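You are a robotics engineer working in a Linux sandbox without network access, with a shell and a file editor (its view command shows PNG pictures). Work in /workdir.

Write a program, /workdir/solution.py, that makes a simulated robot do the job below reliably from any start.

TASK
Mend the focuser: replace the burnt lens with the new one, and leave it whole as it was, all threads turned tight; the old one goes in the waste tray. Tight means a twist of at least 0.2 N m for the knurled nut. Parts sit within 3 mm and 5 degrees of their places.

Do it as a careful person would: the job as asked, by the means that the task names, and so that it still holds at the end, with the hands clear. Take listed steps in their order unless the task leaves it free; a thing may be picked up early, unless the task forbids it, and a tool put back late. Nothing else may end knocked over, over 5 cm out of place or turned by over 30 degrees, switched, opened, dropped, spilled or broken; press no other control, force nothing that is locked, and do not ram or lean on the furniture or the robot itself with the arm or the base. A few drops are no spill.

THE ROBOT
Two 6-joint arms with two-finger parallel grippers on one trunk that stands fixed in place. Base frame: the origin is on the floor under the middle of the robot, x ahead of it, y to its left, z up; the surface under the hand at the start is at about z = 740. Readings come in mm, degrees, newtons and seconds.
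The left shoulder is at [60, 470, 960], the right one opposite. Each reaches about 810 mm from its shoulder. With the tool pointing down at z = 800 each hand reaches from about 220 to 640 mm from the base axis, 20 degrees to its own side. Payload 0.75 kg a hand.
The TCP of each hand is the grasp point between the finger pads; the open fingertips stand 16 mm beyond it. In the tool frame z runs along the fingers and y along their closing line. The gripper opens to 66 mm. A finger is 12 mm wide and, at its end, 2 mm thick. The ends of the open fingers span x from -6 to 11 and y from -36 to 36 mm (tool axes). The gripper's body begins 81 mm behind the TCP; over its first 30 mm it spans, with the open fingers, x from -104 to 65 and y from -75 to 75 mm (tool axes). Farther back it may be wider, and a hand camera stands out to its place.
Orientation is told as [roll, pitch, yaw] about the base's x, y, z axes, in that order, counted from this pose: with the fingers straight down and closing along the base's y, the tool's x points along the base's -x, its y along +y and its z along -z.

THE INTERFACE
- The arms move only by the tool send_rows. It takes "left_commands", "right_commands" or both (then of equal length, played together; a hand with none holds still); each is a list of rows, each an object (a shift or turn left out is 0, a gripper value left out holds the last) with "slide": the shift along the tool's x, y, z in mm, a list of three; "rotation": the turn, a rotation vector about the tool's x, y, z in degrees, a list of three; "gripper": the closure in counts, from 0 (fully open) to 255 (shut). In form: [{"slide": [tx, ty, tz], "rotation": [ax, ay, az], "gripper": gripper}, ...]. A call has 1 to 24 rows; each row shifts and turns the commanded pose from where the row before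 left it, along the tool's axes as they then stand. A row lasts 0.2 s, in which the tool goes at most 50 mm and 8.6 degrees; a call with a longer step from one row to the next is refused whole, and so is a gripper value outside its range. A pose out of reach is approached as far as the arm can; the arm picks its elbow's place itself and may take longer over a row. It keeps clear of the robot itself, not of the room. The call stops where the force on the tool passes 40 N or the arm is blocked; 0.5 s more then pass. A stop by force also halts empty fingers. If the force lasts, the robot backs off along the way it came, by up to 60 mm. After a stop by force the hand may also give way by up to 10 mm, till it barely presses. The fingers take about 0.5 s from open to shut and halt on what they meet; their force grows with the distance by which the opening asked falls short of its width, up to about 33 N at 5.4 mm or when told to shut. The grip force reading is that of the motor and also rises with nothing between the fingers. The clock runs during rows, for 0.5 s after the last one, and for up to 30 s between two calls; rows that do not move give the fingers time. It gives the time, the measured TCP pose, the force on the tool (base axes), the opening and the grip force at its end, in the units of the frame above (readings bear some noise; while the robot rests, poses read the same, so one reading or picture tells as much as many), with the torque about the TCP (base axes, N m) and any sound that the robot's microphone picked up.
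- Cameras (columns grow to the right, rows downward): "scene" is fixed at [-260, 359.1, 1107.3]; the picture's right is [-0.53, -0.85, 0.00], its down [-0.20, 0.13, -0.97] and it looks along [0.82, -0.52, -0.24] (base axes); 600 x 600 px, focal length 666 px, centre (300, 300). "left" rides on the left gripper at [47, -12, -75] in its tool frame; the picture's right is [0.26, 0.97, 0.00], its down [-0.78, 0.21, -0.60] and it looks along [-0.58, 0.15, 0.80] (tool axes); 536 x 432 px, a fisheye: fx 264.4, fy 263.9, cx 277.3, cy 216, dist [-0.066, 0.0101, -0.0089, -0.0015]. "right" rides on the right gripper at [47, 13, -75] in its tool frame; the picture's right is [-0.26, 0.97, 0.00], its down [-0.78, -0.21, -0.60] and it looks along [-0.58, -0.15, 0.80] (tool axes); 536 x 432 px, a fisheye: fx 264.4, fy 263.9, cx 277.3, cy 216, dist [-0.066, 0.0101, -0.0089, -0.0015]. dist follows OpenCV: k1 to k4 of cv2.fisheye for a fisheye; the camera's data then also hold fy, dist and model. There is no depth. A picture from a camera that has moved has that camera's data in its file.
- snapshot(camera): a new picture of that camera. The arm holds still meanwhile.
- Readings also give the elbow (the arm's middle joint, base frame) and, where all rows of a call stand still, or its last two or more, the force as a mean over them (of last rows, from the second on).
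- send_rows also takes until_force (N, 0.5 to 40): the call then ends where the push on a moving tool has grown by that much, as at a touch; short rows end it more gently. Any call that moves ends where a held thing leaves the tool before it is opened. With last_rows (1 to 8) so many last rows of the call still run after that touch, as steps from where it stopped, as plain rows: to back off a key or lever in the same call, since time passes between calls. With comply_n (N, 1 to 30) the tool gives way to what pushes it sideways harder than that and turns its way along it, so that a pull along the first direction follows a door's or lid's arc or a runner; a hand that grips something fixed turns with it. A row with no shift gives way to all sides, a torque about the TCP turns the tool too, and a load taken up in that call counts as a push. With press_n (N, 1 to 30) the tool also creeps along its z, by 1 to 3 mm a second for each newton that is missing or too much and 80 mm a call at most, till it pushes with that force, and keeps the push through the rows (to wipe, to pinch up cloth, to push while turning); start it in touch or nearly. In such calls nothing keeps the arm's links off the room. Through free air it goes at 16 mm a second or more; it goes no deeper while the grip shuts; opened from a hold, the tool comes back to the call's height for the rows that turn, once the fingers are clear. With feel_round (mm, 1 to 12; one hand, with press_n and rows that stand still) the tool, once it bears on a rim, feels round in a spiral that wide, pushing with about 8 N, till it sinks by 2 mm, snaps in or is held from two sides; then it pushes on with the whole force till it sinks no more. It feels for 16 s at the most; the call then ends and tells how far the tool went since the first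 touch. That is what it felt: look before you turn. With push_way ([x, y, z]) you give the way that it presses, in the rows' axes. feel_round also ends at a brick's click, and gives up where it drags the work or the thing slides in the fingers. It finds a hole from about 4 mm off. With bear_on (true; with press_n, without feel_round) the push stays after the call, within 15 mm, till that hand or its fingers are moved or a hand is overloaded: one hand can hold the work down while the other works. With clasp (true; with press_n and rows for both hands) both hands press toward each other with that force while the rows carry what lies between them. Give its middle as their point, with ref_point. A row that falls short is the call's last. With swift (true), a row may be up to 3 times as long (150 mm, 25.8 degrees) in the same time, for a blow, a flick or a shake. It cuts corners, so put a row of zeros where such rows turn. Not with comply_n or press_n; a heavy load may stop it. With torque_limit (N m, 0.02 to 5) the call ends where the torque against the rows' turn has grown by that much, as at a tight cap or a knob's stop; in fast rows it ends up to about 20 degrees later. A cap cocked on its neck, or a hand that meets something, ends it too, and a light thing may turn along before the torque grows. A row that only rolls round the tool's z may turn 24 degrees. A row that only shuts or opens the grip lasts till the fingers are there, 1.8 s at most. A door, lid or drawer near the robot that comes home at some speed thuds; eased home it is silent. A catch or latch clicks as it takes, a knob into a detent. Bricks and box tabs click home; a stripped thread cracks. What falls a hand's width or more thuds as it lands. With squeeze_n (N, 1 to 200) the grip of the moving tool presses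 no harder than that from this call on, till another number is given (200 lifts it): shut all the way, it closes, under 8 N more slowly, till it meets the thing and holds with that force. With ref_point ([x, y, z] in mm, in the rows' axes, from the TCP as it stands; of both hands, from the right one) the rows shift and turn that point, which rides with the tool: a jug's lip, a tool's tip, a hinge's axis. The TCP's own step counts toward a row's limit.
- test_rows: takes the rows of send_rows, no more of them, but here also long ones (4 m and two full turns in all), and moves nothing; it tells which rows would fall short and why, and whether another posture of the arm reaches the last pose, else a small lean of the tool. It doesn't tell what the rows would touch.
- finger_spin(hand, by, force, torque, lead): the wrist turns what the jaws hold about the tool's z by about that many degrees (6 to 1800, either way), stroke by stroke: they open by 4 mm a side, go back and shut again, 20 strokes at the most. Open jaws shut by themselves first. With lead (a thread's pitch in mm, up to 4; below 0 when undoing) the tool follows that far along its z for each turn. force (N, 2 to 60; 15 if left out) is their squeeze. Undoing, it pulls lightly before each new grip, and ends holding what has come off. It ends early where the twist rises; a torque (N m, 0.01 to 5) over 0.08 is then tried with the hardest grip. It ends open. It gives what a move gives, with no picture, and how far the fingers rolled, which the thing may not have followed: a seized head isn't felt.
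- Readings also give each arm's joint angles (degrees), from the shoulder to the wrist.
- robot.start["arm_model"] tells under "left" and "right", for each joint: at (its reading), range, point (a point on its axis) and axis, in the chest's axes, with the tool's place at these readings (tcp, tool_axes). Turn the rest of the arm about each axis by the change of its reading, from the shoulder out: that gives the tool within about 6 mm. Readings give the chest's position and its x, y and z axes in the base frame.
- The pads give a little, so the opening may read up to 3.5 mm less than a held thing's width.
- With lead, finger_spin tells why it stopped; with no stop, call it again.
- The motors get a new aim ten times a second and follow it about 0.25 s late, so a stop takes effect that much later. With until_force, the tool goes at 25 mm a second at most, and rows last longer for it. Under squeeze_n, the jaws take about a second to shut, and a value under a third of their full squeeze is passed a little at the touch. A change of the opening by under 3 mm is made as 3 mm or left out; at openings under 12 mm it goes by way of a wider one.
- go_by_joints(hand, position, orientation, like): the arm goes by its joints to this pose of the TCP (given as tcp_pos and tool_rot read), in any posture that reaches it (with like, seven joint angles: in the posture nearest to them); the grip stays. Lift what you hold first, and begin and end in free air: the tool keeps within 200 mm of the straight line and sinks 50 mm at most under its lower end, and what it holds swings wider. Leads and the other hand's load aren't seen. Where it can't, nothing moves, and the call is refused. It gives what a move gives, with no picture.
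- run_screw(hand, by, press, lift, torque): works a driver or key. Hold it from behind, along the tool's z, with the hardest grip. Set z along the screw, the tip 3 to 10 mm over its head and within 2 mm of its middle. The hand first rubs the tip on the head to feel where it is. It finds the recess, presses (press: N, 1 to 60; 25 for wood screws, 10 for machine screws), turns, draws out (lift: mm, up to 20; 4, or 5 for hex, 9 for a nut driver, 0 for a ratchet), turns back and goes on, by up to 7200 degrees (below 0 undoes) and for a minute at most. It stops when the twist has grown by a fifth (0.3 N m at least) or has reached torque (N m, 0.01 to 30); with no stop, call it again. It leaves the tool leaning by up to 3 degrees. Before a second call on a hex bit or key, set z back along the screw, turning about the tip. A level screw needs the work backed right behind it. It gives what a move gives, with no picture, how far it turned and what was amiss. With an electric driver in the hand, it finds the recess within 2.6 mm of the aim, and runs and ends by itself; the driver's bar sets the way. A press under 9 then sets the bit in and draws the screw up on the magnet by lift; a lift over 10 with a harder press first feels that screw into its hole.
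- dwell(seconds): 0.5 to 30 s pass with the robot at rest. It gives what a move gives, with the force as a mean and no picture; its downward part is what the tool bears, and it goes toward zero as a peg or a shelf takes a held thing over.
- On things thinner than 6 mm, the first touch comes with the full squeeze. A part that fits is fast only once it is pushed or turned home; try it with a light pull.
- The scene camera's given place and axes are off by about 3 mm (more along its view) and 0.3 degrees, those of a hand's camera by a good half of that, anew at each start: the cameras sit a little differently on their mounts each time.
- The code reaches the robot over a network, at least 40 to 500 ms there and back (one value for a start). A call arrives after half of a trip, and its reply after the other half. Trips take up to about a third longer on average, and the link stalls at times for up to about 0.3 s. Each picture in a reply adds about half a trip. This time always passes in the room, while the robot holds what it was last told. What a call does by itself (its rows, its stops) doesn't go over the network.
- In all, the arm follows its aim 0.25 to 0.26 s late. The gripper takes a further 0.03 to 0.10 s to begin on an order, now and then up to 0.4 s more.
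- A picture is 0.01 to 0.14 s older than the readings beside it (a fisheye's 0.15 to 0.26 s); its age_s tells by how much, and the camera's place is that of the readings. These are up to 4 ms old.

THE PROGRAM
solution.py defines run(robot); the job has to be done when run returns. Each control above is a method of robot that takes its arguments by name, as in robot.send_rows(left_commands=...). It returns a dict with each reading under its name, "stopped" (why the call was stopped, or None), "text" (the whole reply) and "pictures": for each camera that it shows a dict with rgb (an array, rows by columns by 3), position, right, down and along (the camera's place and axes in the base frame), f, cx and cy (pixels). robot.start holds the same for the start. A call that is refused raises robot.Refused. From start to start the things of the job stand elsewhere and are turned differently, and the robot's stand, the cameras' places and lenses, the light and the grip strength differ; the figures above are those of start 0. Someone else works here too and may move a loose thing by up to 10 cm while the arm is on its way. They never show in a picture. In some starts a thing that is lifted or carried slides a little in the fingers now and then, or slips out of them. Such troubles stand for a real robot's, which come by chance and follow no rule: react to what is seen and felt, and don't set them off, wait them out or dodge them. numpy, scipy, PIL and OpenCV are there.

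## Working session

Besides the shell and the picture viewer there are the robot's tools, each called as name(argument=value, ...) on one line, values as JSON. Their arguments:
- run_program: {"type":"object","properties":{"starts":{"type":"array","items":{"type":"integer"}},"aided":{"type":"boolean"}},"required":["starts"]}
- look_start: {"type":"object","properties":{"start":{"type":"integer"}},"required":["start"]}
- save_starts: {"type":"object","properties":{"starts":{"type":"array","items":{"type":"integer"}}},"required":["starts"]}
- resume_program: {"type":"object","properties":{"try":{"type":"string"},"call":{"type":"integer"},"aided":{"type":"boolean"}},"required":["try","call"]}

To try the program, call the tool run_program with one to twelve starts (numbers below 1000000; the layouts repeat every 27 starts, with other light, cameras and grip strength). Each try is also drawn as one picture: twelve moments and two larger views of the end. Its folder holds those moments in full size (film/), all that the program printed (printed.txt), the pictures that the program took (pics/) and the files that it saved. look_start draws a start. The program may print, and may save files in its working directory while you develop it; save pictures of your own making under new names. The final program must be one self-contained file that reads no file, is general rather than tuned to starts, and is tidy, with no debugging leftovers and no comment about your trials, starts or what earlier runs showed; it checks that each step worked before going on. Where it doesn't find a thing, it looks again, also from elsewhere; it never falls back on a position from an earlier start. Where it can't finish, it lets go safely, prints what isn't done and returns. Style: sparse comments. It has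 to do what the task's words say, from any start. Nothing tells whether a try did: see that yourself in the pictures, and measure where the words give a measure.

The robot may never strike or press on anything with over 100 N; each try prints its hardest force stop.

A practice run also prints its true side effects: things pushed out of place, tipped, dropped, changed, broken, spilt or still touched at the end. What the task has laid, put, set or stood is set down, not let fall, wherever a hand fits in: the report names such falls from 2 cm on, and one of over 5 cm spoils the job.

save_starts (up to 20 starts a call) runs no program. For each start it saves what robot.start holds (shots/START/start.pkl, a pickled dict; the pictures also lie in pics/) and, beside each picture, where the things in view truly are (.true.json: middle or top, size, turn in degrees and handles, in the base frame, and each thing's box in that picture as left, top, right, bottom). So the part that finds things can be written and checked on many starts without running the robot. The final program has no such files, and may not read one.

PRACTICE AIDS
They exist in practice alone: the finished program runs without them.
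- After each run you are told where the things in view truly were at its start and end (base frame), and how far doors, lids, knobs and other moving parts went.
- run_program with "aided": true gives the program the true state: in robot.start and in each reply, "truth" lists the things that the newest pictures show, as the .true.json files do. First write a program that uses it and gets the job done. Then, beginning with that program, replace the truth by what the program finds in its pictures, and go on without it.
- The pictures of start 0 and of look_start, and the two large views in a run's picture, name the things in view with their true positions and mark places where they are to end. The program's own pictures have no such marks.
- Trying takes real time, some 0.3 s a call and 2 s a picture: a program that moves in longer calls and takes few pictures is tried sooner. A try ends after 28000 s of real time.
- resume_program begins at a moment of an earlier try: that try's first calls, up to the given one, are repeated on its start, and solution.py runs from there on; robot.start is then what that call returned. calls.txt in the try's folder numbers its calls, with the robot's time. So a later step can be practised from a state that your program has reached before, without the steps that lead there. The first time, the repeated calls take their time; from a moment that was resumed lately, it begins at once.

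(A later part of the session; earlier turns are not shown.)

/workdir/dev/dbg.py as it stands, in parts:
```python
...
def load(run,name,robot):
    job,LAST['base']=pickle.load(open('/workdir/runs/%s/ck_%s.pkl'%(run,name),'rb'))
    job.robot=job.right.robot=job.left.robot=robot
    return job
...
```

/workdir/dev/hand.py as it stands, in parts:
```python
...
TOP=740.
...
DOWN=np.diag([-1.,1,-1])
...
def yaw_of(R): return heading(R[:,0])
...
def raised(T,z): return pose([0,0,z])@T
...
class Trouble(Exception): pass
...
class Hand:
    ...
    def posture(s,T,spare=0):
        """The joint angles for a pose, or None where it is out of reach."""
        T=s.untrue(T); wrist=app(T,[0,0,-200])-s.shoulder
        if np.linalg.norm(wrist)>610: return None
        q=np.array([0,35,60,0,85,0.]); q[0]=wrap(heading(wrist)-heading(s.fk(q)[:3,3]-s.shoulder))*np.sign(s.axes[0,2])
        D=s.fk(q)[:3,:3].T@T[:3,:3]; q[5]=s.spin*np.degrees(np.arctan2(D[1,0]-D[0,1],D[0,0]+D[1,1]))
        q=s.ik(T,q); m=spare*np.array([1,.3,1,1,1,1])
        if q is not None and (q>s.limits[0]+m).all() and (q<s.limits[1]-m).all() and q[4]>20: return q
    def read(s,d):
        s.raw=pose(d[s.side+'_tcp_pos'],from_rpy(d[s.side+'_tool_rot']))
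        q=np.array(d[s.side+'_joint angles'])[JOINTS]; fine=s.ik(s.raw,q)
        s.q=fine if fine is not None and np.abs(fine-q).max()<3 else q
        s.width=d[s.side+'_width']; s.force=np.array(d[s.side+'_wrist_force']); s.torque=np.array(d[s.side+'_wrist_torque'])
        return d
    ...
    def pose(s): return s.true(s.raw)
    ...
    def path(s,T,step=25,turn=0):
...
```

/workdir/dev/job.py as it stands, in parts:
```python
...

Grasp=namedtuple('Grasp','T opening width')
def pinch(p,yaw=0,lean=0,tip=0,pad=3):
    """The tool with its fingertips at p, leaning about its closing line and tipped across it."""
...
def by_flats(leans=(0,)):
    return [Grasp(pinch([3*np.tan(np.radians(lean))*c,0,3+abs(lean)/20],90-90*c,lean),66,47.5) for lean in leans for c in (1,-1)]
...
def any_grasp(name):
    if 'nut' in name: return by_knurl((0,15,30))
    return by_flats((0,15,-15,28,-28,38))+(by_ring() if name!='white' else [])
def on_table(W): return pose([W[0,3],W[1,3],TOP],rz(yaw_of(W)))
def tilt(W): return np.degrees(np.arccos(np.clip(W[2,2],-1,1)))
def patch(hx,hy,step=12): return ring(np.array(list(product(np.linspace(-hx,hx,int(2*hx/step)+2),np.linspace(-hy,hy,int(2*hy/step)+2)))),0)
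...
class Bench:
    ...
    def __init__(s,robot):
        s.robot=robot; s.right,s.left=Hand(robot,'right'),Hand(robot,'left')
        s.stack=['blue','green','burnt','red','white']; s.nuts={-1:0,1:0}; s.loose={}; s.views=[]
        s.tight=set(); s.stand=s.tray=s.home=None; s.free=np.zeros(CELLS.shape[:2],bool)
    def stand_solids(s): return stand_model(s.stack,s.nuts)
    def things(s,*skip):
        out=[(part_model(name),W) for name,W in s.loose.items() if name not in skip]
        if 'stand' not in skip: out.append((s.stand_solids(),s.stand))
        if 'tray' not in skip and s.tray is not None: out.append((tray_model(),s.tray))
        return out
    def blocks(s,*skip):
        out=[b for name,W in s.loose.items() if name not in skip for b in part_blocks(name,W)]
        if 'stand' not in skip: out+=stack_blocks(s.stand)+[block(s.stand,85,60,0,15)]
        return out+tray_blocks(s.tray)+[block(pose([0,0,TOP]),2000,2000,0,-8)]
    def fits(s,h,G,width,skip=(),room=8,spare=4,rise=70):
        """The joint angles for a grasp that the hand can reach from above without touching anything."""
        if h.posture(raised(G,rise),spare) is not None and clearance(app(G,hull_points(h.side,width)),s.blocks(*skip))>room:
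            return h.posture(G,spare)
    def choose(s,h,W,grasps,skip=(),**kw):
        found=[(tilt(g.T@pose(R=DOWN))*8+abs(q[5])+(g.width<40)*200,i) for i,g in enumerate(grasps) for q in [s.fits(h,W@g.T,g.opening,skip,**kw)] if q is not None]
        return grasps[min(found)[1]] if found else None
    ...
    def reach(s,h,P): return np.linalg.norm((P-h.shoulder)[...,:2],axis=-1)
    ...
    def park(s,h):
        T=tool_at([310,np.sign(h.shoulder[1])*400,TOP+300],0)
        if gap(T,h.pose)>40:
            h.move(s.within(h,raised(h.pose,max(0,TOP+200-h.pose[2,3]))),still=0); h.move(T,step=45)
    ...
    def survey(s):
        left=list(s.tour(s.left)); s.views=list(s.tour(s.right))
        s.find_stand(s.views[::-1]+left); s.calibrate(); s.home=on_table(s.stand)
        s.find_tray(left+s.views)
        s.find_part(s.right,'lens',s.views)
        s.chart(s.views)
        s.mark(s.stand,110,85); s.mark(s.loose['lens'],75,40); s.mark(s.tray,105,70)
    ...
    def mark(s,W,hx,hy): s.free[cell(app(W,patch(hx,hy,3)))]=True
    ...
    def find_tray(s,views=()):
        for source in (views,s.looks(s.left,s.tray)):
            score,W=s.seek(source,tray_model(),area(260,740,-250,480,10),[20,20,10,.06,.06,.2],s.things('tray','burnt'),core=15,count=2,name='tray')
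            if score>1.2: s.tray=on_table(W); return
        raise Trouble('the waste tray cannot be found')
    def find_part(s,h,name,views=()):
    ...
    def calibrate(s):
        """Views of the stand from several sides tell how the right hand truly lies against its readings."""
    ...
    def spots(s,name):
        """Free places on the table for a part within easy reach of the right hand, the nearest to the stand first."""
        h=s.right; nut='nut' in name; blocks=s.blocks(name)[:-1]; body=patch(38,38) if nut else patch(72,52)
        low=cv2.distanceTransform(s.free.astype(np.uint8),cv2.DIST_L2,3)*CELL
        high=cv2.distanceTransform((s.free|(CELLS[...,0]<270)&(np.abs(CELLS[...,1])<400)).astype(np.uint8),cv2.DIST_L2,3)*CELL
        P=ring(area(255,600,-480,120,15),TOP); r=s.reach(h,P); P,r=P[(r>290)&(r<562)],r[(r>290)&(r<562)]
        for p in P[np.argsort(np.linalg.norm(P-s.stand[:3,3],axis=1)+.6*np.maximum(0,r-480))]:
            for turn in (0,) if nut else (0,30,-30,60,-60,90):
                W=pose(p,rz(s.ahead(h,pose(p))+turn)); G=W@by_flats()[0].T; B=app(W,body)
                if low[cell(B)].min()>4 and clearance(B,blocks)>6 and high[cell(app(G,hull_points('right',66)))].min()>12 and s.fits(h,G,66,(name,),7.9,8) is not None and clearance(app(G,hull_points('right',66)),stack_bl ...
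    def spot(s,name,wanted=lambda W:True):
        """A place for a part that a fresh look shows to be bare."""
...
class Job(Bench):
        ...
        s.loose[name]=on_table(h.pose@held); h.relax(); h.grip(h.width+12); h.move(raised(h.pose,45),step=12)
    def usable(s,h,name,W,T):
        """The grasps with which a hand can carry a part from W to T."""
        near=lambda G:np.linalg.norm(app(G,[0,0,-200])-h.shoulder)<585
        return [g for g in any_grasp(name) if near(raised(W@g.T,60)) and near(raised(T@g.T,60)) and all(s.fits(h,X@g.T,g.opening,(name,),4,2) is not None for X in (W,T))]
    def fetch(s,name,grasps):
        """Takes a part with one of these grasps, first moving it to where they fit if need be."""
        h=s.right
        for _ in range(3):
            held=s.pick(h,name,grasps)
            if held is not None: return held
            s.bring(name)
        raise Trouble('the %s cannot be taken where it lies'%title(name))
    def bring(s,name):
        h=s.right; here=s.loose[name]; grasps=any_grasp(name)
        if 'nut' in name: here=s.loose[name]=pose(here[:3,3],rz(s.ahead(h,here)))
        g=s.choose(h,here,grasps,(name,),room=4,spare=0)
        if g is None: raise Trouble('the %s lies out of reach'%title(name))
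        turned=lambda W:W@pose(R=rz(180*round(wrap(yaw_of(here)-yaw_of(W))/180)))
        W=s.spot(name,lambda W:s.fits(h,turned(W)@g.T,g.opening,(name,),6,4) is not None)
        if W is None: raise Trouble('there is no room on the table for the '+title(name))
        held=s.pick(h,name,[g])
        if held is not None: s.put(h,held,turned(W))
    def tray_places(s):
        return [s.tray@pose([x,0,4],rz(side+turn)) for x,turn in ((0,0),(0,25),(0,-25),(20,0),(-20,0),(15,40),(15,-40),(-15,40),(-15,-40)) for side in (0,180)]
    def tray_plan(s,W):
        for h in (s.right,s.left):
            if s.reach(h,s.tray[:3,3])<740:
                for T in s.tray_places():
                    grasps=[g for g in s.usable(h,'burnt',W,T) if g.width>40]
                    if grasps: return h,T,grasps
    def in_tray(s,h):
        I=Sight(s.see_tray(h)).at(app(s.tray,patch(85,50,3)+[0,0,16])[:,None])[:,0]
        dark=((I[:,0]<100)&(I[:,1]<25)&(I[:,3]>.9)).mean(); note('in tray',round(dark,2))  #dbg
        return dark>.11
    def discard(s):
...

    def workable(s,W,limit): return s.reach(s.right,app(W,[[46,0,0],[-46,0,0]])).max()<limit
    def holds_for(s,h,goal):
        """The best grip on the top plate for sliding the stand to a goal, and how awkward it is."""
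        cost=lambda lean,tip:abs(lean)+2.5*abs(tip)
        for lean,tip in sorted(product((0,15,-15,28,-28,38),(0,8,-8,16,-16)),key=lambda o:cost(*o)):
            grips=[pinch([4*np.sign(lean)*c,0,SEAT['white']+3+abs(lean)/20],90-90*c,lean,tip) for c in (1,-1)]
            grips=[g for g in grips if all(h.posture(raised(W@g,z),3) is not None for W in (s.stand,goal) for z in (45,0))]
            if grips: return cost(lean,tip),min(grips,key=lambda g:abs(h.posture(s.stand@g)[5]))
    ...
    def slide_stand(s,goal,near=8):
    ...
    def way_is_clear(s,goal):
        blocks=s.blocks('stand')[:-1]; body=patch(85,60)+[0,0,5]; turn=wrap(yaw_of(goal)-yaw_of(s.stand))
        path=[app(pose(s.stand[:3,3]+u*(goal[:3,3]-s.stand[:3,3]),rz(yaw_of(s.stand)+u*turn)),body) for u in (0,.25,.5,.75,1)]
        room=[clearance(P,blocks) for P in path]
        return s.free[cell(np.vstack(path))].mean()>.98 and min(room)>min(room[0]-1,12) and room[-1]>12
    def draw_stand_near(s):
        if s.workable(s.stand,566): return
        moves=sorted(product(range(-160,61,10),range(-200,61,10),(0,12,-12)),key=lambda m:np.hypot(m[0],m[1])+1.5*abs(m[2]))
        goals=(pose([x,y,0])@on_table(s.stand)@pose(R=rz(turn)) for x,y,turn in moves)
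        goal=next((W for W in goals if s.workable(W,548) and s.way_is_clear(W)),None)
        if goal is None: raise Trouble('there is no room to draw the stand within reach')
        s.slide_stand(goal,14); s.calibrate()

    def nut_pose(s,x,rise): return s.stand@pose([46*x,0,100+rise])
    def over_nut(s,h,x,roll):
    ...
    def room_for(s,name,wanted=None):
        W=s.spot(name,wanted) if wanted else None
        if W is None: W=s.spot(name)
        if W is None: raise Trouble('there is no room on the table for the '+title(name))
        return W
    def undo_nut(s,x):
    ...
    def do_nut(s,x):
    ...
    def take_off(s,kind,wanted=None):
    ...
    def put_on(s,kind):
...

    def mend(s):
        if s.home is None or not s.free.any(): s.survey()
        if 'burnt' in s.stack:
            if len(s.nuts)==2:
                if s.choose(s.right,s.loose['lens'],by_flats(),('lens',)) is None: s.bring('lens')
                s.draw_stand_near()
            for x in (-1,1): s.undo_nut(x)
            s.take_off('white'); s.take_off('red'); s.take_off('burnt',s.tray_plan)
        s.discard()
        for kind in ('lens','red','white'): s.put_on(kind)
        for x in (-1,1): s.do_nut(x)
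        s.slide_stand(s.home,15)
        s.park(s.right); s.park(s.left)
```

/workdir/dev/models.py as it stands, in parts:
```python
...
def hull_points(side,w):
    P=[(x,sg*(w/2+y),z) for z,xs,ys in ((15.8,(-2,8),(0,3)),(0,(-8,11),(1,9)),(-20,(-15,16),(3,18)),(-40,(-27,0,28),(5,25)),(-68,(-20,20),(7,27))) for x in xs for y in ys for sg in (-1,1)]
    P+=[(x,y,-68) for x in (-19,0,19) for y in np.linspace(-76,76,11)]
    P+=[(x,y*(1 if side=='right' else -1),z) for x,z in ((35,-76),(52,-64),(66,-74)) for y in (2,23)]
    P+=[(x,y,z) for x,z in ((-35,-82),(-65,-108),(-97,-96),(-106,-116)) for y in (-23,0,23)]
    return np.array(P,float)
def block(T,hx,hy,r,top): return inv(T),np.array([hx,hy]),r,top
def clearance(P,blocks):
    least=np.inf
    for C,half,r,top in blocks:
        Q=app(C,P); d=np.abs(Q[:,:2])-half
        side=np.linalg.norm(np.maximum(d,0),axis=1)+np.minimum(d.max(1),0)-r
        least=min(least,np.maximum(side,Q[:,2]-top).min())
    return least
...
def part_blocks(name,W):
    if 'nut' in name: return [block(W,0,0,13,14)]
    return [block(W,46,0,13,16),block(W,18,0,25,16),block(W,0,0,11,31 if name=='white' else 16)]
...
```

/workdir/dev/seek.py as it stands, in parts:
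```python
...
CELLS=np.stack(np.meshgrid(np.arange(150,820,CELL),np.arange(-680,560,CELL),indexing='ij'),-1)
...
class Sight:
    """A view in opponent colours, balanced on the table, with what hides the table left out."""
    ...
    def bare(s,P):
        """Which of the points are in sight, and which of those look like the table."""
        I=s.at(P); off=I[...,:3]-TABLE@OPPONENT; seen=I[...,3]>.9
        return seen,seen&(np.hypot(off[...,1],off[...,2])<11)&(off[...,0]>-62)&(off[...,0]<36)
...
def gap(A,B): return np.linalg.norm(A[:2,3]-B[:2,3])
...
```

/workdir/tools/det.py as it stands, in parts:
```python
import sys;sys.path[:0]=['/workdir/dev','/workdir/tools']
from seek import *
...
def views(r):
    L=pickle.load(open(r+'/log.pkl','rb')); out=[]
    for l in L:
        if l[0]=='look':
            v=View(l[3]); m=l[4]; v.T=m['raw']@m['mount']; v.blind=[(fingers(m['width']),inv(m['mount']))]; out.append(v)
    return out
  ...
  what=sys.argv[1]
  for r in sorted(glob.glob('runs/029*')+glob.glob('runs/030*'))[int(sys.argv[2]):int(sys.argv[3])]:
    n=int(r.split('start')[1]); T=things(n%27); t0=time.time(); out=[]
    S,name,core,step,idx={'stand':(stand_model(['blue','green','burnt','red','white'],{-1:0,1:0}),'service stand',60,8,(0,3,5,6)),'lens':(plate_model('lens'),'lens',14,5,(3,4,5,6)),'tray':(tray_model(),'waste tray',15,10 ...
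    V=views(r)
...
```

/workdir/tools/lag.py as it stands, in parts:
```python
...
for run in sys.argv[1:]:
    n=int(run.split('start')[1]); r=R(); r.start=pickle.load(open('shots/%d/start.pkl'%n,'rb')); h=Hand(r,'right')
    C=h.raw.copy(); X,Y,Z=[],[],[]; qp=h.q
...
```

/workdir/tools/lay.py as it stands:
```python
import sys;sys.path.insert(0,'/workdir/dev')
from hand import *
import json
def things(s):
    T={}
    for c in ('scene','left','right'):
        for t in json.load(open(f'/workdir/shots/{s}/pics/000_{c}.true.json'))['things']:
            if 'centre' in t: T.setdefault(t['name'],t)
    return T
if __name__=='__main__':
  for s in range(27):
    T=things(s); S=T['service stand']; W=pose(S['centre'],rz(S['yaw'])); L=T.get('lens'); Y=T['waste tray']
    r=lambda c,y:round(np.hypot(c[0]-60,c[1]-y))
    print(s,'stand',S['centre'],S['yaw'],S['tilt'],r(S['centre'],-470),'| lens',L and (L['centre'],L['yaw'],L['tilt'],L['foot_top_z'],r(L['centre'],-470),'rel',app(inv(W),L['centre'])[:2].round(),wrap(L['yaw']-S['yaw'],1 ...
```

```bash
cd /workdir; cat > tools/plan.py <<'EOF'
import sys;sys.path[:0]=['/workdir/dev','/workdir/tools']
from job import *
import job,glob
from lay import things
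from det import views
class R: pass
runs={int(r.split('start')[1])%27:r for r in glob.glob('runs/029*')+glob.glob('runs/030*')}
for n in map(int,sys.argv[1:]):
    r=R(); r.start=pickle.load(open('shots/%d/start.pkl'%n,'rb')); j=Job(r); T=things(n); t0=time.time()
    P=lambda k:pose(T[k]['centre'][:2]+[740],rz(T[k]['yaw']))
    j.stand,j.tray=P('service stand'),P('waste tray'); j.loose['lens']=P('lens')
    if n in runs:
        for v in views(runs[n])[3:]: j.free|=Sight(v).bare(np.dstack([CELLS,np.full(CELLS.shape[:2],TOP)]))[1]
    else: j.free[(CELLS[...,0]>215)&(CELLS[...,0]<680)&(CELLS[...,1]>-470)&(CELLS[...,1]<150)]=True
    j.mark(j.stand,110,85); j.mark(j.loose['lens'],75,40); j.mark(j.tray,105,70)
    cv2.imwrite('tmp/free%d.png'%n,j.free*255)
    out=[]; f=lambda W:(int(W[0,3]),int(W[1,3]),int(yaw_of(W)))
    j.spot=lambda name,wanted=lambda W:True:next(filter(wanted,j.spots(name)),None)
    j.calibrate=lambda:0
    def slide(goal,near):
        out.append(('slide',f(j.stand),f(goal),[(x and x[0]) for x in (j.holds_for(j.right,goal),j.holds_for(j.left,goal))])); j.stand=goal
    j.slide_stand=slide
    j.pick=lambda h,name,g:(out.append(('g',g[0].width,round(tilt(g[0].T@pose(R=DOWN))))),np.eye(4))[1]
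    def put(h,held,W): out.append(f(W)); j.loose['lens']=W
    j.put=put
    try:
        if n in (0,1,3,5,9,15,16,17,21,25): j.loose['lens']=j.spot('lens')
        if j.choose(j.right,j.loose['lens'],by_flats(),('lens',)) is None: j.bring('lens')
        j.draw_stand_near()
        for name in ('nut -1','nut 1','white','red','burnt'):
            j.loose[name]=W=j.room_for(name,j.tray_plan if name=='burnt' else None); out.append(f(W))
        p=j.tray_plan(W); out.append(p and (p[0].side,[round(tilt(g.T@pose(R=DOWN))) for g in p[2]]))
    except Trouble as e: out.append(str(e))
    print(n,*out,'%.0fs'%(time.time()-t0),flush=True)
EOF
export OMP_NUM_THREADS=1; (timeout 500 python3 tools/plan.py $(seq 0 13) > tmp/d1 2>&1 & timeout 500 python3 tools/plan.py $(seq 14 26) > tmp/d2 2>&1; wait); cat tmp/d1 tmp/d2
```

```text
[ WARN:0@0.373] global loadsave.cpp:1063 imwrite_ Unsupported depth image for selected encoder is fallbacked to CV_8U.
0 (480, -390, 10) (555, -405, 7) (405, -405, 100) (330, -195, 75) (525, -480, -1) ('right', [15]) 4s
1 (510, -405, 8) (375, -195, 41) (420, -435, 5) (585, -435, 63) (315, -315, 91) ('right', [0, 0, 15, 15, 15, 15]) 4s
2 ('slide', (457, -66, -53), (437, -86, -53), [0.0, 28.0]) (300, -105, 56) (330, -195, 45) (480, -240, 28) (300, 0, 62) (345, -270, 5) None 35s
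3 ('slide', (493, -136, -15), (473, -156, -15), [0.0, None]) (330, -135, 51) (375, -270, 32) (300, -210, 137) (315, -60, -1) (315, 30, 2) ('left', [15]) 19s
4 (345, -120, 50) (510, -300, 20) (330, -240, 130) (345, -45, -3) (585, -270, 110) None 17s
5 ('slide', (545, -122, -77), (545, -242, -77), [15.0, None]) (405, -300, 26) (510, -390, 10) (435, -390, 102) (345, -240, 38) (330, -90, 84) ('left', [15, 15]) 7s
6 ('slide', (529, -147, -133), (479, -197, -133), [0.0, None]) (375, -120, 48) (330, -195, 45) (375, -315, -33) (315, -75, 57) (405, -420, 8) None 12s
7 (420, -330, 21) (345, -165, 46) (345, -300, 60) (510, -375, -18) (375, -75, 141) ('left', [15, 15]) 6s
8 ('g', 38.5, 25) (375, -45, -66) there is no room to draw the stand within reach 1s
9 there is no room to draw the stand within reach 1s
10 (390, -180, 41) (330, -270, 36) (435, -120, 133) (330, -360, 22) (315, -105, 85) ('left', [15]) 5s
11 ('g', 38.5, 15) (435, -225, -26) ('slide', (496, -114, -27), (456, -124, -27), [0.0, 78.0]) (300, -120, 55) (315, -195, 47) (330, -30, 58) (360, -285, 121) (495, -315, 19) None 33s
12 (375, -300, 28) (285, -45, 62) (300, -300, 95) (480, -285, 53) (375, -15, 145) ('left', [15]) 2s
13 ('g', 38.5, 15) (360, -120, -100) ('slide', (505, -114, -111), (455, -154, -111), [0.0, None]) (390, -285, 29) (495, -300, 21) (315, -270, 98) (450, -360, -44) (330, -15, 29) ('left', [0, 0, 15, 15, 15, 15]) 4s
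[ WARN:0@0.245] global loadsave.cpp:1063 imwrite_ Unsupported depth image for selected encoder is fallbacked to CV_8U.
14 ('slide', (490, -66, -96), (430, -116, -96), [0.0, 58.0]) (300, -120, 55) (315, -45, 59) (390, -270, 1) (315, 30, 2) (420, -360, 16) None 6s
15 (450, -435, 5) (540, -435, 4) (420, -150, 11) (375, -435, 96) (285, -210, 79) None 73s
16 (285, -45, 62) (270, -105, 60) (510, -285, 52) (315, 30, 2) (375, -330, -6) None 20s
17 ('slide', (517, -183, -23), (497, -193, -23), [0.0, None]) (345, -180, 45) (390, -315, 25) (360, -90, 81) (315, -255, -19) (270, -120, 89) ('left', [15, 15]) 5s
18 ('slide', (413, 18, -45), (373, -32, -45), [20.0, 15.0]) (300, -165, 51) (420, -180, 38) (375, -240, -23) (495, -165, 95) (285, -285, 129) None 22s
19 ('g', 38.5, 15) (345, -120, -69) ('slide', (461, -69, -69), (451, -119, -69), [0.0, 38.0]) (450, -270, 27) (330, -225, 42) (525, -285, 81) (360, -300, 29) (315, 0, 31) ('left', [0, 0, 15, 15, 15, 15]) 3s
20 (390, -330, 22) (315, -315, 31) (300, -75, 58) (480, -345, 46) (405, -30, 81) ('left', [15, 15]) 5s
21 (405, -150, 42) (525, -390, 9) (330, -225, 42) (435, -420, 7) (540, -465, 30) ('right', [15, 15]) 5s
22 ('slide', (450, -100, -89), (430, -120, -89), [0.0, 38.0]) (300, -120, 55) (300, -195, 48) (390, -270, 1) (285, -30, 92) (405, -360, 17) None 5s
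23 (330, -225, 42) (360, -120, 49) (360, -330, 115) (450, -75, 15) (285, -120, 87) ('left', [15]) 3s
24 ('slide', (350, 11, -40), (330, -9, -40), [0.0, 0.0]) (270, -150, 56) (390, -150, 44) (345, -210, 132) (465, -90, 43) (465, -195, 34) None 35s
25 (435, -270, 28) (285, -30, 62) (525, -225, 27) (435, -345, 18) (555, -330, 105) None 16s
26 (375, -210, 39) (285, -210, 49) (435, -255, 59) (330, -300, 122) (510, -300, 50) None 28s
```

```bash
cd /workdir; python3 - <<'EOF'
p='/workdir/dev/job.py'; t=open(p).read()
a=t.index("    def usable"); b=t.index("    def fetch")
t=t[:a]+'''    def usable(s,h,name,W,grasps):
        near=lambda G:np.linalg.norm(app(raised(G,60),[0,0,-200])-h.shoulder)<592
        return [g for g in grasps if near(W@g.T) and s.fits(h,W@g.T,g.opening,(name,),4,2,60) is not None]
'''+t[b:]
a=t.index("    def tray_plan"); b=t.index("    def in_tray")
t=t[:a]+'''    def tray_plan(s,W):
        """A hand, a place in the tray and the grasps with which the burnt lens gets there from W."""
        for h in (s.right,s.left):
            if max(s.reach(h,s.tray[:3,3]),s.reach(h,W[:3,3]))>740: continue
            at_start=s.usable(h,'burnt',W,by_flats(LEANS))
            for T in s.tray_places() if at_start else ():
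                grasps=s.usable(h,'burnt',T,at_start)
                if grasps: return h,T,grasps
'''+t[b:]
t=t.replace("by_flats((0,15,-15,28,-28,38))","by_flats(LEANS)").replace("product((0,15,-15,28,-28,38),","product(LEANS,").replace("Grasp=namedtuple('Grasp','T opening width')","Grasp=namedtuple('Grasp','T opening width')\nLEANS=(0,15,-15,28,-28,38)")
a=t.index("    def draw_stand_near"); b=t.index("    def nut_pose")
t=t[:a]+'''    def working_place(s):
        moves=sorted(product(range(-160,61,10),range(-200,61,10),(0,12,-12)),key=lambda m:np.hypot(m[0],m[1])+1.5*abs(m[2]))
        goals=(pose([x,y,0])@on_table(s.stand)@pose(R=rz(turn)) for x,y,turn in moves)
        return next((W for W in goals if s.workable(W,548) and s.way_is_clear(W)),None)
    def draw_stand_near(s):
        if s.workable(s.stand,566): return
        goal=s.working_place()
        if goal is None: s.bring('lens',lambda W:gap(W,s.stand)>260); goal=s.working_place()
        if goal is None: raise Trouble('there is no room to draw the stand within reach')
        s.slide_stand(goal,14); s.calibrate()
    def prepare(s):
        s.draw_stand_near()
        relay=next(filter(s.tray_plan,s.spots('burnt')),None)
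        if relay is not None: s.kept=[('burnt',relay)]
        if s.choose(s.right,s.loose['lens'],by_flats(),('lens',)) is None: s.bring('lens')

'''+t[b:]
t=t.replace("def bring(s,name):","def bring(s,name,wanted=lambda W:True):").replace("W=s.spot(name,lambda W:s.fits(","W=s.spot(name,lambda W:wanted(W) and s.fits(")
t=t.replace("blocks=s.blocks(name)[:-1]; body","blocks=s.blocks(name)[:-1]+[b for other,W in s.kept if other!=name for b in part_blocks(other,W@pose([0,0,0]))]; body").replace("part_blocks(other,W@pose([0,0,0]))","[block(W,73,53,0,0)]")
t=t.replace("[b for other,W in s.kept if other!=name for b in [block(W,73,53,0,0)]]","[block(W,60,30,10,16) for other,W in s.kept if other!=name]")
t=t.replace("s.tight=set(); ","s.tight=set(); s.kept=[]; ")
a=t.index("    def mend")
t=t[:a]+'''    def mend(s):
        if not s.free.any(): s.survey()
        if 'burnt' in s.stack:
            if len(s.nuts)==2: s.prepare()
            for x in (-1,1): s.undo_nut(x)
            s.take_off('white'); s.take_off('red'); s.take_off('burnt',s.tray_plan)
        for kind in ('lens','red','white'): s.put_on(kind)
        for x in (-1,1): s.do_nut(x)
        s.discard()
        s.slide_stand(s.home,15)
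        s.park(s.right); s.park(s.left)
'''
open(p,'w').write(t)
p='/workdir/tools/plan.py'; t=open(p).read()
t=t.replace("""        if j.choose(j.right,j.loose['lens'],by_flats(),('lens',)) is None: j.bring('lens')
        j.draw_stand_near()
""","        j.prepare()\n").replace("j.free*255","j.free.astype(np.uint8)*255").replace("j.loose['lens']=j.spot('lens')","j.loose['lens']=j.spot('lens',lambda W:W[1,3]<-300)")
t=t.replace("        p=j.tray_plan(W)","        j.loose={}; p=j.tray_plan(W)")
open(p,'w').write(t)
EOF
export OMP_NUM_THREADS=1; (timeout 500 python3 tools/plan.py $(seq 0 13) > tmp/d1 2>&1 & timeout 500 python3 tools/plan.py $(seq 14 26) > tmp/d2 2>&1; wait); cat tmp/d1 tmp/d2 | sed 's/, /,/g'
```

```text
0 (495,-405,8) (555,-405,7) (525,-480,-1) (300,-255,101) (390,-180,101) ('right',[0,0,15,15]) 5s
1 (375,-195,41) (330,-240,40) (330,-360,112) (375,-480,-1) (525,-420,6) ('right',[0,15,15]) 4s
2 ('slide',(457,-66,-53),(437,-86,-53),[0.0,28.0]) (450,-240,30) (360,-225,39) (540,-210,28) (375,-300,28) (300,-105,116) ('left',[15]) 3s
3 ('slide',(493,-136,-15),(473,-156,-15),[0.0,None]) (375,-270,32) (315,-225,43) (330,-330,-32) (480,-405,8) (330,-90,84) ('left',[15]) 5s
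4 (510,-300,20) (555,-255,23) (330,-255,-21) (330,-345,-5) (330,-105,83) ('left',[15]) 4s
5 ('slide',(545,-122,-77),(495,-172,-77),[15.0,None]) ('g',47.5,0) (390,-270,-58) (480,-315,20) (555,-330,15) (300,-285,97) (420,-390,-17) (360,-90,81) ('left',[15]) 7s
6 ('slide',(529,-147,-133),(479,-197,-133),[0.0,None]) (330,-195,45) (405,-330,22) (330,-300,62) (405,-405,10) (375,-90,140) ('left',[15]) 5s
7 (420,-330,21) (525,-360,13) (345,-255,127) (435,-405,9) (360,-90,81) ('left',[15]) 5s
8 ('slide',(465,53,-66),(395,-67,-66),[55.0,15.0]) ('g',38.5,25) (390,-225,6) (285,-180,52) (495,-195,32) (480,-285,23) (315,-300,-26) (480,-375,12) None 15s
9 ('slide',(465,-44,-138),(395,-104,-138),[15.0,None]) (465,-210,32) (390,-255,33) (300,-270,99) (540,-180,121) (315,0,31) ('left',[0,0,15,15,15]) 6s
10 (360,-195,42) (330,-270,36) (330,-360,22) (510,-450,-57) (375,-90,140) ('left',[15]) 11s
11 ('slide',(496,-114,-27),(466,-134,-27),[0.0,78.0]) ('g',38.5,15) (405,-240,-26) (510,-300,20) (330,-270,36) (420,-345,19) (585,-285,109) (315,-90,56) ('left',[15]) 4s
12 (375,-300,28) (465,-285,24) (300,-300,95) (405,-375,45) (375,-15,-4) ('left',[15,15]) 4s
13 ('slide',(505,-114,-111),(495,-204,-111),[0.0,None]) (450,-345,17) (345,-240,38) (540,-375,41) (360,-330,-4) (300,-120,85) ('left',[15]) 5s
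14 ('slide',(490,-66,-96),(430,-116,-96),[0.0,58.0]) (420,-270,29) (330,-255,38) (420,-345,19) (315,30,2) (300,-120,85) ('left',[15]) 3s
15 (375,-195,41) (450,-435,5) (555,-435,4) (420,-120,-15) (360,-450,3) None 68s
16 (405,-225,35) (315,-225,43) (525,-255,114) (315,30,2) (270,-105,90) ('left',[15,15]) 4s
17 ('slide',(517,-183,-23),(497,-193,-23),[0.0,None]) (390,-315,25) (345,-255,37) (495,-405,8) (270,-225,79) (360,-90,81) ('left',[15]) 4s
18 ('slide',(413,18,-45),(373,-32,-45),[20.0,15.0]) (420,-180,38) (480,-150,37) (375,-255,4) (510,-225,28) (270,-135,117) ('left',[15]) 3s
19 ('slide',(461,-69,-69),(431,-99,-69),[0.0,28.0]) ('g',38.5,15) (450,-255,-151) (345,-240,38) (315,15,62) (330,-315,-30) (525,-315,48) (300,-120,115) ('left',[15]) 3s
20 (390,-330,22) (315,-315,31) (480,-345,46) there is no room on the table for the cover glass 3s
21 (525,-390,9) (585,-390,8) (360,-375,107) (540,-465,0) (390,-195,99) ('right',[15]) 4s
22 ('slide',(450,-100,-89),(430,-120,-89),[0.0,38.0]) (420,-270,29) (330,-255,38) (345,-330,26) (315,30,2) (300,-120,85) ('left',[15]) 3s
23 (330,-225,42) (345,-330,26) there is no room on the table for the nozzle plate 3s
24 ('slide',(350,11,-40),(330,-9,-40),[0.0,0.0]) (270,-150,56) (390,-150,44) (345,-210,132) (465,-90,43) (465,-195,34) None 16s
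25 (300,-225,45) (495,-255,26) (525,-330,46) (405,-405,10) (300,15,123) ('left',[0,15]) 5s
26 (375,-210,39) (285,-210,49) (435,-255,59) (330,-300,122) (510,-300,50) None 13s
```

```bash
cd /workdir; python3 - <<'EOF'
p='/workdir/dev/job.py'; t=open(p).read()
t=t.replace("""    def workable(s,W,limit): return s.reach(s.right,app(W,[[46,0,0],[-46,0,0]])).max()<limit
""","""    def workable(s,W,spare=0):
        \"\"\"The right hand reaches both nuts, and the patch of table that both hands reach is left free.\"\"\"
        return s.reach(s.right,app(W,[[46,0,0],[-46,0,0]])).max()<566-spare and gap(W,pose([310,0,0]))>148+spare
""").replace("s.workable(W,548)","s.workable(W,18)").replace("s.workable(s.stand,566)","s.workable(s.stand)")
t=t.replace("body=patch(38,38) if nut else patch(72,52)","body=patch(22,35) if nut else patch(64,44)").replace("(r>290)&(r<562)","(r>260)&(r<562)")
t=t.replace("        if W is None: W=s.spot(name)\n","        if W is None: W=s.spot(name)\n        if W is None and s.kept: s.kept=[]; W=s.spot(name)\n")
t=t.replace("product(range(-160,61,10),range(-200,61,10)","product(range(-160,101,10),range(-220,61,10)")
open(p,'w').write(t)
EOF
cat > tmp/t.py <<'EOF'
import sys;sys.path[:0]=['/workdir/dev','/workdir/tools']
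from job import *
from lay import things
class R: pass
n=15
r=R(); r.start=pickle.load(open('shots/%d/start.pkl'%n,'rb')); j=Job(r); T=things(n)
P=lambda k:pose(T[k]['centre'][:2]+[740],rz(T[k]['yaw']))
j.stand,j.tray=P('service stand'),P('waste tray'); h=j.left
for W in j.tray_places()[::2]:
    for g in by_flats((28,38,44))[::2]:
        G=W@g.T; q=h.posture(G)
        print(app(inv(j.tray),W[:3,3])[0].round(),round(yaw_of(W)),round(tilt(G@pose(R=DOWN))),round(np.linalg.norm(app(raised(G,60),[0,0,-200])-h.shoulder)),None if q is None else q.round(),h.posture(raised(G,60),2) is not None,[round(clearance(app(G,hull_points('left',w)),j.blocks()),1) for w in (66,58)])
print(h.limits)
EOF
python3 tmp/t.py
```

```text
0.0 -95 28 632 None False [np.float64(4.0), np.float64(7.0)]
0.0 -95 38 616 None False [np.float64(3.0), np.float64(7.0)]
0.0 -95 44 608 None False [np.float64(2.0), np.float64(2.0)]
0.0 -70 28 601 None False [np.float64(4.0), np.float64(4.0)]
0.0 -70 38 575 [ 36.  65.  48.  33.  40. -54.] True [np.float64(-0.9), np.float64(-0.9)]
0.0 -70 44 560 [ 35.  63.  55.  46.  33. -68.] True [np.float64(-0.5), np.float64(-1.8)]
0.0 -120 28 672 None False [np.float64(4.0), np.float64(4.0)]
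0.0 -120 38 670 None False [np.float64(-0.9), np.float64(-0.9)]
0.0 -120 44 669 None False [np.float64(-0.5), np.float64(-1.8)]
20.0 -95 28 642 None False [np.float64(4.0), np.float64(7.0)]
20.0 -95 38 625 None False [np.float64(3.0), np.float64(7.0)]
20.0 -95 44 617 None False [np.float64(2.0), np.float64(2.0)]
-20.0 -95 28 622 None False [np.float64(4.0), np.float64(7.0)]
-20.0 -95 38 607 None False [np.float64(3.0), np.float64(7.0)]
-20.0 -95 44 600 None False [np.float64(2.0), np.float64(2.0)]
15.0 -55 28 600 None True [np.float64(4.0), np.float64(4.0)]
15.0 -55 38 569 [ 40.  63.  51.  18.  30. -28.] True [np.float64(-0.9), np.float64(-0.9)]
15.0 -55 44 552 [ 40.  61.  58.  31.  20. -41.] True [np.float64(-0.8), np.float64(-2.2)]
15.0 -135 28 705 None False [np.float64(4.0), np.float64(4.0)]
15.0 -135 38 710 None False [np.float64(-0.9), np.float64(-0.9)]
15.0 -135 44 713 None False [np.float64(-0.8), np.float64(-2.2)]
-15.0 -55 28 583 [ 39.  65.  43.  11.  45. -22.] True [np.float64(4.0), np.float64(4.0)]
-15.0 -55 38 552 [ 38.  59.  59.  24.  27. -35.] True [np.float64(-0.9), np.float64(-0.9)]
-15.0 -55 44 536 None True [np.float64(-0.8), np.float64(-2.2)]
-15.0 -135 28 690 None False [np.float64(4.0), np.float64(4.0)]
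-15.0 -135 38 696 None False [np.float64(-0.9), np.float64(-0.9)]
-15.0 -135 44 701 None False [np.float64(-0.8), np.float64(-2.2)]
[[-171.  -100.    20.  -171.  -101.  -171. ]
 [ 171.    68.5  168.   171.   122.   171. ]]
```

```bash
cd /workdir; python3 - <<'EOF'
p='/workdir/dev/job.py'; t=open(p).read()
a=t.index("    def tray_places"); b=t.index("    def tray_plan")
t=t[:a]+'''    def tray_places(s):
        ways=sorted(product((0,-12,12,-24,24),(0,-20,20,-38,38)),key=lambda w:abs(w[0])+.6*abs(w[1]))
        return [s.tray@pose([x,0,4],rz(side+turn)) for x,turn in ways for side in (0,180)]
'''+t[b:]
t=t.replace("s.fits(h,W@g.T,g.opening,(name,),4,2,60)","s.fits(h,W@g.T,62,(name,),3,2,60)")
open(p,'w').write(t)
EOF
export OMP_NUM_THREADS=1; (timeout 500 python3 tools/plan.py 8 15 18 20 9 > tmp/d1 2>&1 & timeout 500 python3 tools/plan.py 23 24 26 25 12 > tmp/d2 2>&1; wait); cat tmp/d1 tmp/d2 | sed 's/, /,/g'
```

```text
8 ('slide',(465,53,-66),(445,-107,-66),[55.0,38.0]) ('g',38.5,25) (450,-270,-152) (315,-30,59) (345,-270,35) (555,-255,83) (450,-360,15) (330,-150,109) ('left',[28,38]) 4s
15 (375,-210,39) (555,-420,5) (420,-135,42) (300,-285,67) (450,-435,-24) ('right',[28]) 5s
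18 ('slide',(413,18,-45),(443,-102,-45),[20.0,28.0]) (435,-240,31) (300,-45,60) (495,-270,54) (390,-300,117) (330,-165,138) ('left',[38]) 3s
20 (390,-315,25) (420,-90,46) (300,-285,-22) (480,-330,48) (315,-75,57) ('left',[15,15]) 3s
9 ('slide',(465,-44,-138),(425,-134,-138),[15.0,None]) (375,-255,34) (510,-225,28) (300,-240,103) (360,-360,110) (300,-90,57) ('left',[15]) 7s
23 (405,-360,17) (345,-330,26) (390,-75,140) (285,-30,92) (330,-180,107) ('left',[38]) 4s
24 ('slide',(350,11,-40),(450,-99,-40),[0.0,48.0]) (450,-240,30) (405,-255,31) (510,-270,53) (300,-15,32) (330,-150,139) ('left',[28,38]) 3s
26 ('slide',(373,-84,-15),(353,-164,-15),[0.0,78.0]) (360,-285,31) (315,-300,33) (465,-270,56) (360,-360,20) (315,-30,0) ('left',[0,0,15,15,15,28,28,38]) 4s
25 (285,-120,57) (300,-225,45) (525,-225,27) (285,-315,94) (270,0,95) ('left',[0,0,15,15,15,15]) 5s
12 (375,-285,30) (330,-300,32) (465,-285,54) (360,-360,20) (420,-45,139) ('left',[15,15,28,28]) 4s
```

run_program(starts=[58,62,65,80])

```text
start 58: the program ran to its end; ended at 1353 s after 761 calls; force stops 0; side effects: none; picture: runs/031_start58/film.png
truly, at the start (base frame, mm): service stand middle [468.0, -157.0, 797.0], turned -120.0 degrees; collimator middle [468.0, -156.0, 766.0], turned -120.0 degrees; spacer block middle [468.0, -156.0, 785.0], turned -120.0 degrees; lens middle [438.0, -325.0, 748.0], turned -88.0 degrees; cover glass middle [468.0, -156.0, 820.0], turned -120.0 degrees; nozzle plate middle [468.0, -156.0, 843.0], turned -120.0 degrees; knurled nut middle [491.0, -117.0, 847.0], turned -120.0 degrees; knurled nut middle [445.0, -197.0, 847.0], turned -120.0 degrees; burnt lens middle [468.0, -156.0, 804.0], turned -120.0 degrees; waste tray top [510.0,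 180.0, 744.0], turned -90.0 degrees; cylinder barrel middle [245.0, 240.0, 765.0], turned -81.0 degrees; waste tray middle [510.0, 180.0, 755.0], turned -90.0 degrees
truly, at the end (base frame, mm): service stand middle [467.0, -157.0, 797.0], turned -120.0 degrees; collimator middle [468.0, -156.0, 766.0], turned -120.0 degrees; spacer block middle [467.0, -156.0, 785.0], turned -120.0 degrees; lens middle [467.0, -156.0, 804.0], turned -120.0 degrees; cover glass middle [468.0, -157.0, 820.0], turned -120.0 degrees; nozzle plate middle [467.0, -157.0, 843.0], turned -120.0 degrees; knurled nut middle [490.0, -117.0, 847.0], turned -113.0 degrees; knurled nut middle [445.0, -197.0, 847.0], turned -114.0 degrees; burnt lens middle [509.0, 220.0, 766.0], turned -88.0 degrees; waste tray top [510.0, 180.0, 744.0], turned -90.0 degrees; cylinder barrel middle [245.0, 240.0, 765.0], turned -81.0 degrees; waste tray middle [510.0, 180.0, 755.0], turned -90.0 degrees

start 62: the program ran to its end; ended at 1445 s after 866 calls; force stops 0; side effects: none; picture: runs/031_start62/film.png
truly, at the start (base frame, mm): service stand middle [465.0, 53.0, 797.0], turned -66.0 degrees; collimator middle [465.0, 53.0, 766.0], turned -66.0 degrees; spacer block middle [465.0, 53.0, 785.0], turned -66.0 degrees; lens middle [649.0, -142.0, 748.0], turned -68.0 degrees; cover glass middle [465.0, 53.0, 820.0], turned -66.0 degrees; nozzle plate middle [464.0, 53.0, 843.0], turned -66.0 degrees; knurled nut middle [446.0, 95.0, 847.0], turned -66.0 degrees; knurled nut middle [483.0, 11.0, 847.0], turned -66.0 degrees; burnt lens middle [465.0, 53.0, 804.0], turned -66.0 degrees; waste tray top [510.0, 280.0, 744.0], turned -90.0 degrees; cylinder barrel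 middle [245.0, 340.0, 765.0], turned -81.0 degrees; waste tray middle [510.0, 280.0, 755.0], turned -90.0 degrees
truly, at the end (base frame, mm): service stand middle [472.0, 57.0, 797.0], turned -67.0 degrees; collimator middle [472.0, 57.0, 766.0], turned -67.0 degrees; spacer block middle [472.0, 57.0, 785.0], turned -67.0 degrees; lens middle [472.0, 58.0, 804.0], turned -67.0 degrees; cover glass middle [472.0, 57.0, 820.0], turned -68.0 degrees; nozzle plate middle [472.0, 57.0, 843.0], turned -68.0 degrees; knurled nut middle [454.0, 99.0, 847.0], turned -76.0 degrees; knurled nut middle [490.0, 15.0, 847.0], turned -65.0 degrees; burnt lens middle [510.0, 288.0, 752.0], turned -89.0 degrees; cylinder barrel middle [245.0, 340.0, 765.0], turned -81.0 degrees; waste tray middle [507.0, 280.0, 755.0], turned -90.0 degrees

start 65: the program ran to its end; ended at 1116 s after 789 calls; force stops 0; side effects: none; picture: runs/031_start65/film.png
truly, at the start (base frame, mm): service stand middle [496.0, -114.0, 797.0], turned -27.0 degrees; collimator middle [496.0, -114.0, 766.0], turned -27.0 degrees; spacer block middle [496.0, -114.0, 785.0], turned -27.0 degrees; lens middle [687.0, -358.0, 748.0], turned -69.0 degrees; cover glass middle [496.0, -114.0, 820.0], turned -27.0 degrees; nozzle plate middle [496.0, -114.0, 843.0], turned -27.0 degrees; knurled nut middle [456.0, -93.0, 847.0], turned -27.0 degrees; knurled nut middle [537.0, -135.0, 847.0], turned -27.0 degrees; burnt lens middle [496.0, -114.0, 804.0], turned -27.0 degrees; waste tray top [560.0, 180.0, 744.0], turned -90.0 degrees; cylinder barrel middle [295.0, 240.0, 765.0], turned -81.0 degrees; waste tray middle [560.0, 180.0, 755.0], turned -90.0 degrees
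truly, at the end (base frame, mm): service stand middle [494.0, -118.0, 797.0], turned -28.0 degrees; collimator middle [494.0, -118.0, 766.0], turned -28.0 degrees; spacer block middle [494.0, -118.0, 785.0], turned -28.0 degrees; lens middle [494.0, -119.0, 804.0], turned -28.0 degrees; cover glass middle [495.0, -118.0, 820.0], turned -28.0 degrees; nozzle plate middle [494.0, -118.0, 843.0], turned -28.0 degrees; knurled nut middle [454.0, -97.0, 847.0], turned -20.0 degrees; knurled nut middle [535.0, -140.0, 847.0], turned -18.0 degrees; burnt lens middle [563.0, 187.0, 752.0], turned 93.0 degrees; waste tray top [558.0, 180.0, 744.0], turned -90.0 degrees; cylinder barrel middle [295.0, 240.0, 765.0], turned -81.0 degrees; waste tray middle [558.0, 180.0, 755.0], turned -90.0 degrees

start 80: the program ran to its end; ended at 1323 s after 862 calls; force stops 3, the hardest at 40 N; side effects: none; picture: runs/031_start80/film.png
truly, at the start (base frame, mm): service stand middle [373.0, -84.0, 797.0], turned -15.0 degrees; collimator middle [373.0, -84.0, 766.0], turned -15.0 degrees; spacer block middle [373.0, -84.0, 785.0], turned -15.0 degrees; lens middle [499.0, -143.0, 748.0], turned -56.0 degrees; cover glass middle [373.0, -84.0, 820.0], turned -15.0 degrees; nozzle plate middle [373.0, -84.0, 843.0], turned -15.0 degrees; knurled nut middle [329.0, -72.0, 847.0], turned -15.0 degrees; knurled nut middle [418.0, -96.0, 847.0], turned -15.0 degrees; burnt lens middle [373.0, -84.0, 804.0], turned -15.0 degrees; waste tray top [492.0, 181.0, 744.0], turned 40.0 degrees; waste tray middle [492.0, 181.0, 755.0], turned 40.0 degrees; cylinder barrel middle [245.0, 390.0, 765.0], turned -81.0 degrees
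truly, at the end (base frame, mm): service stand middle [344.0, -166.0, 797.0], turned -16.0 degrees; collimator middle [343.0, -166.0, 766.0], turned -16.0 degrees; spacer block middle [343.0, -166.0, 785.0], turned -16.0 degrees; lens middle [344.0, -166.0, 804.0], turned 164.0 degrees; cover glass middle [344.0, -165.0, 820.0], turned -16.0 degrees; nozzle plate middle [343.0, -166.0, 843.0], turned -16.0 degrees; knurled nut middle [299.0, -154.0, 847.0], turned -11.0 degrees; knurled nut middle [388.0, -178.0, 847.0], turned -9.0 degrees; burnt lens middle [493.0, 175.0, 752.0], turned -141.0 degrees; waste tray top [492.0, 181.0, 744.0], turned 40.0 degrees; cylinder barrel middle [245.0, 390.0, 765.0], turned -81.0 degrees; waste tray middle [492.0, 181.0, 755.0], turned 40.0 degrees
```

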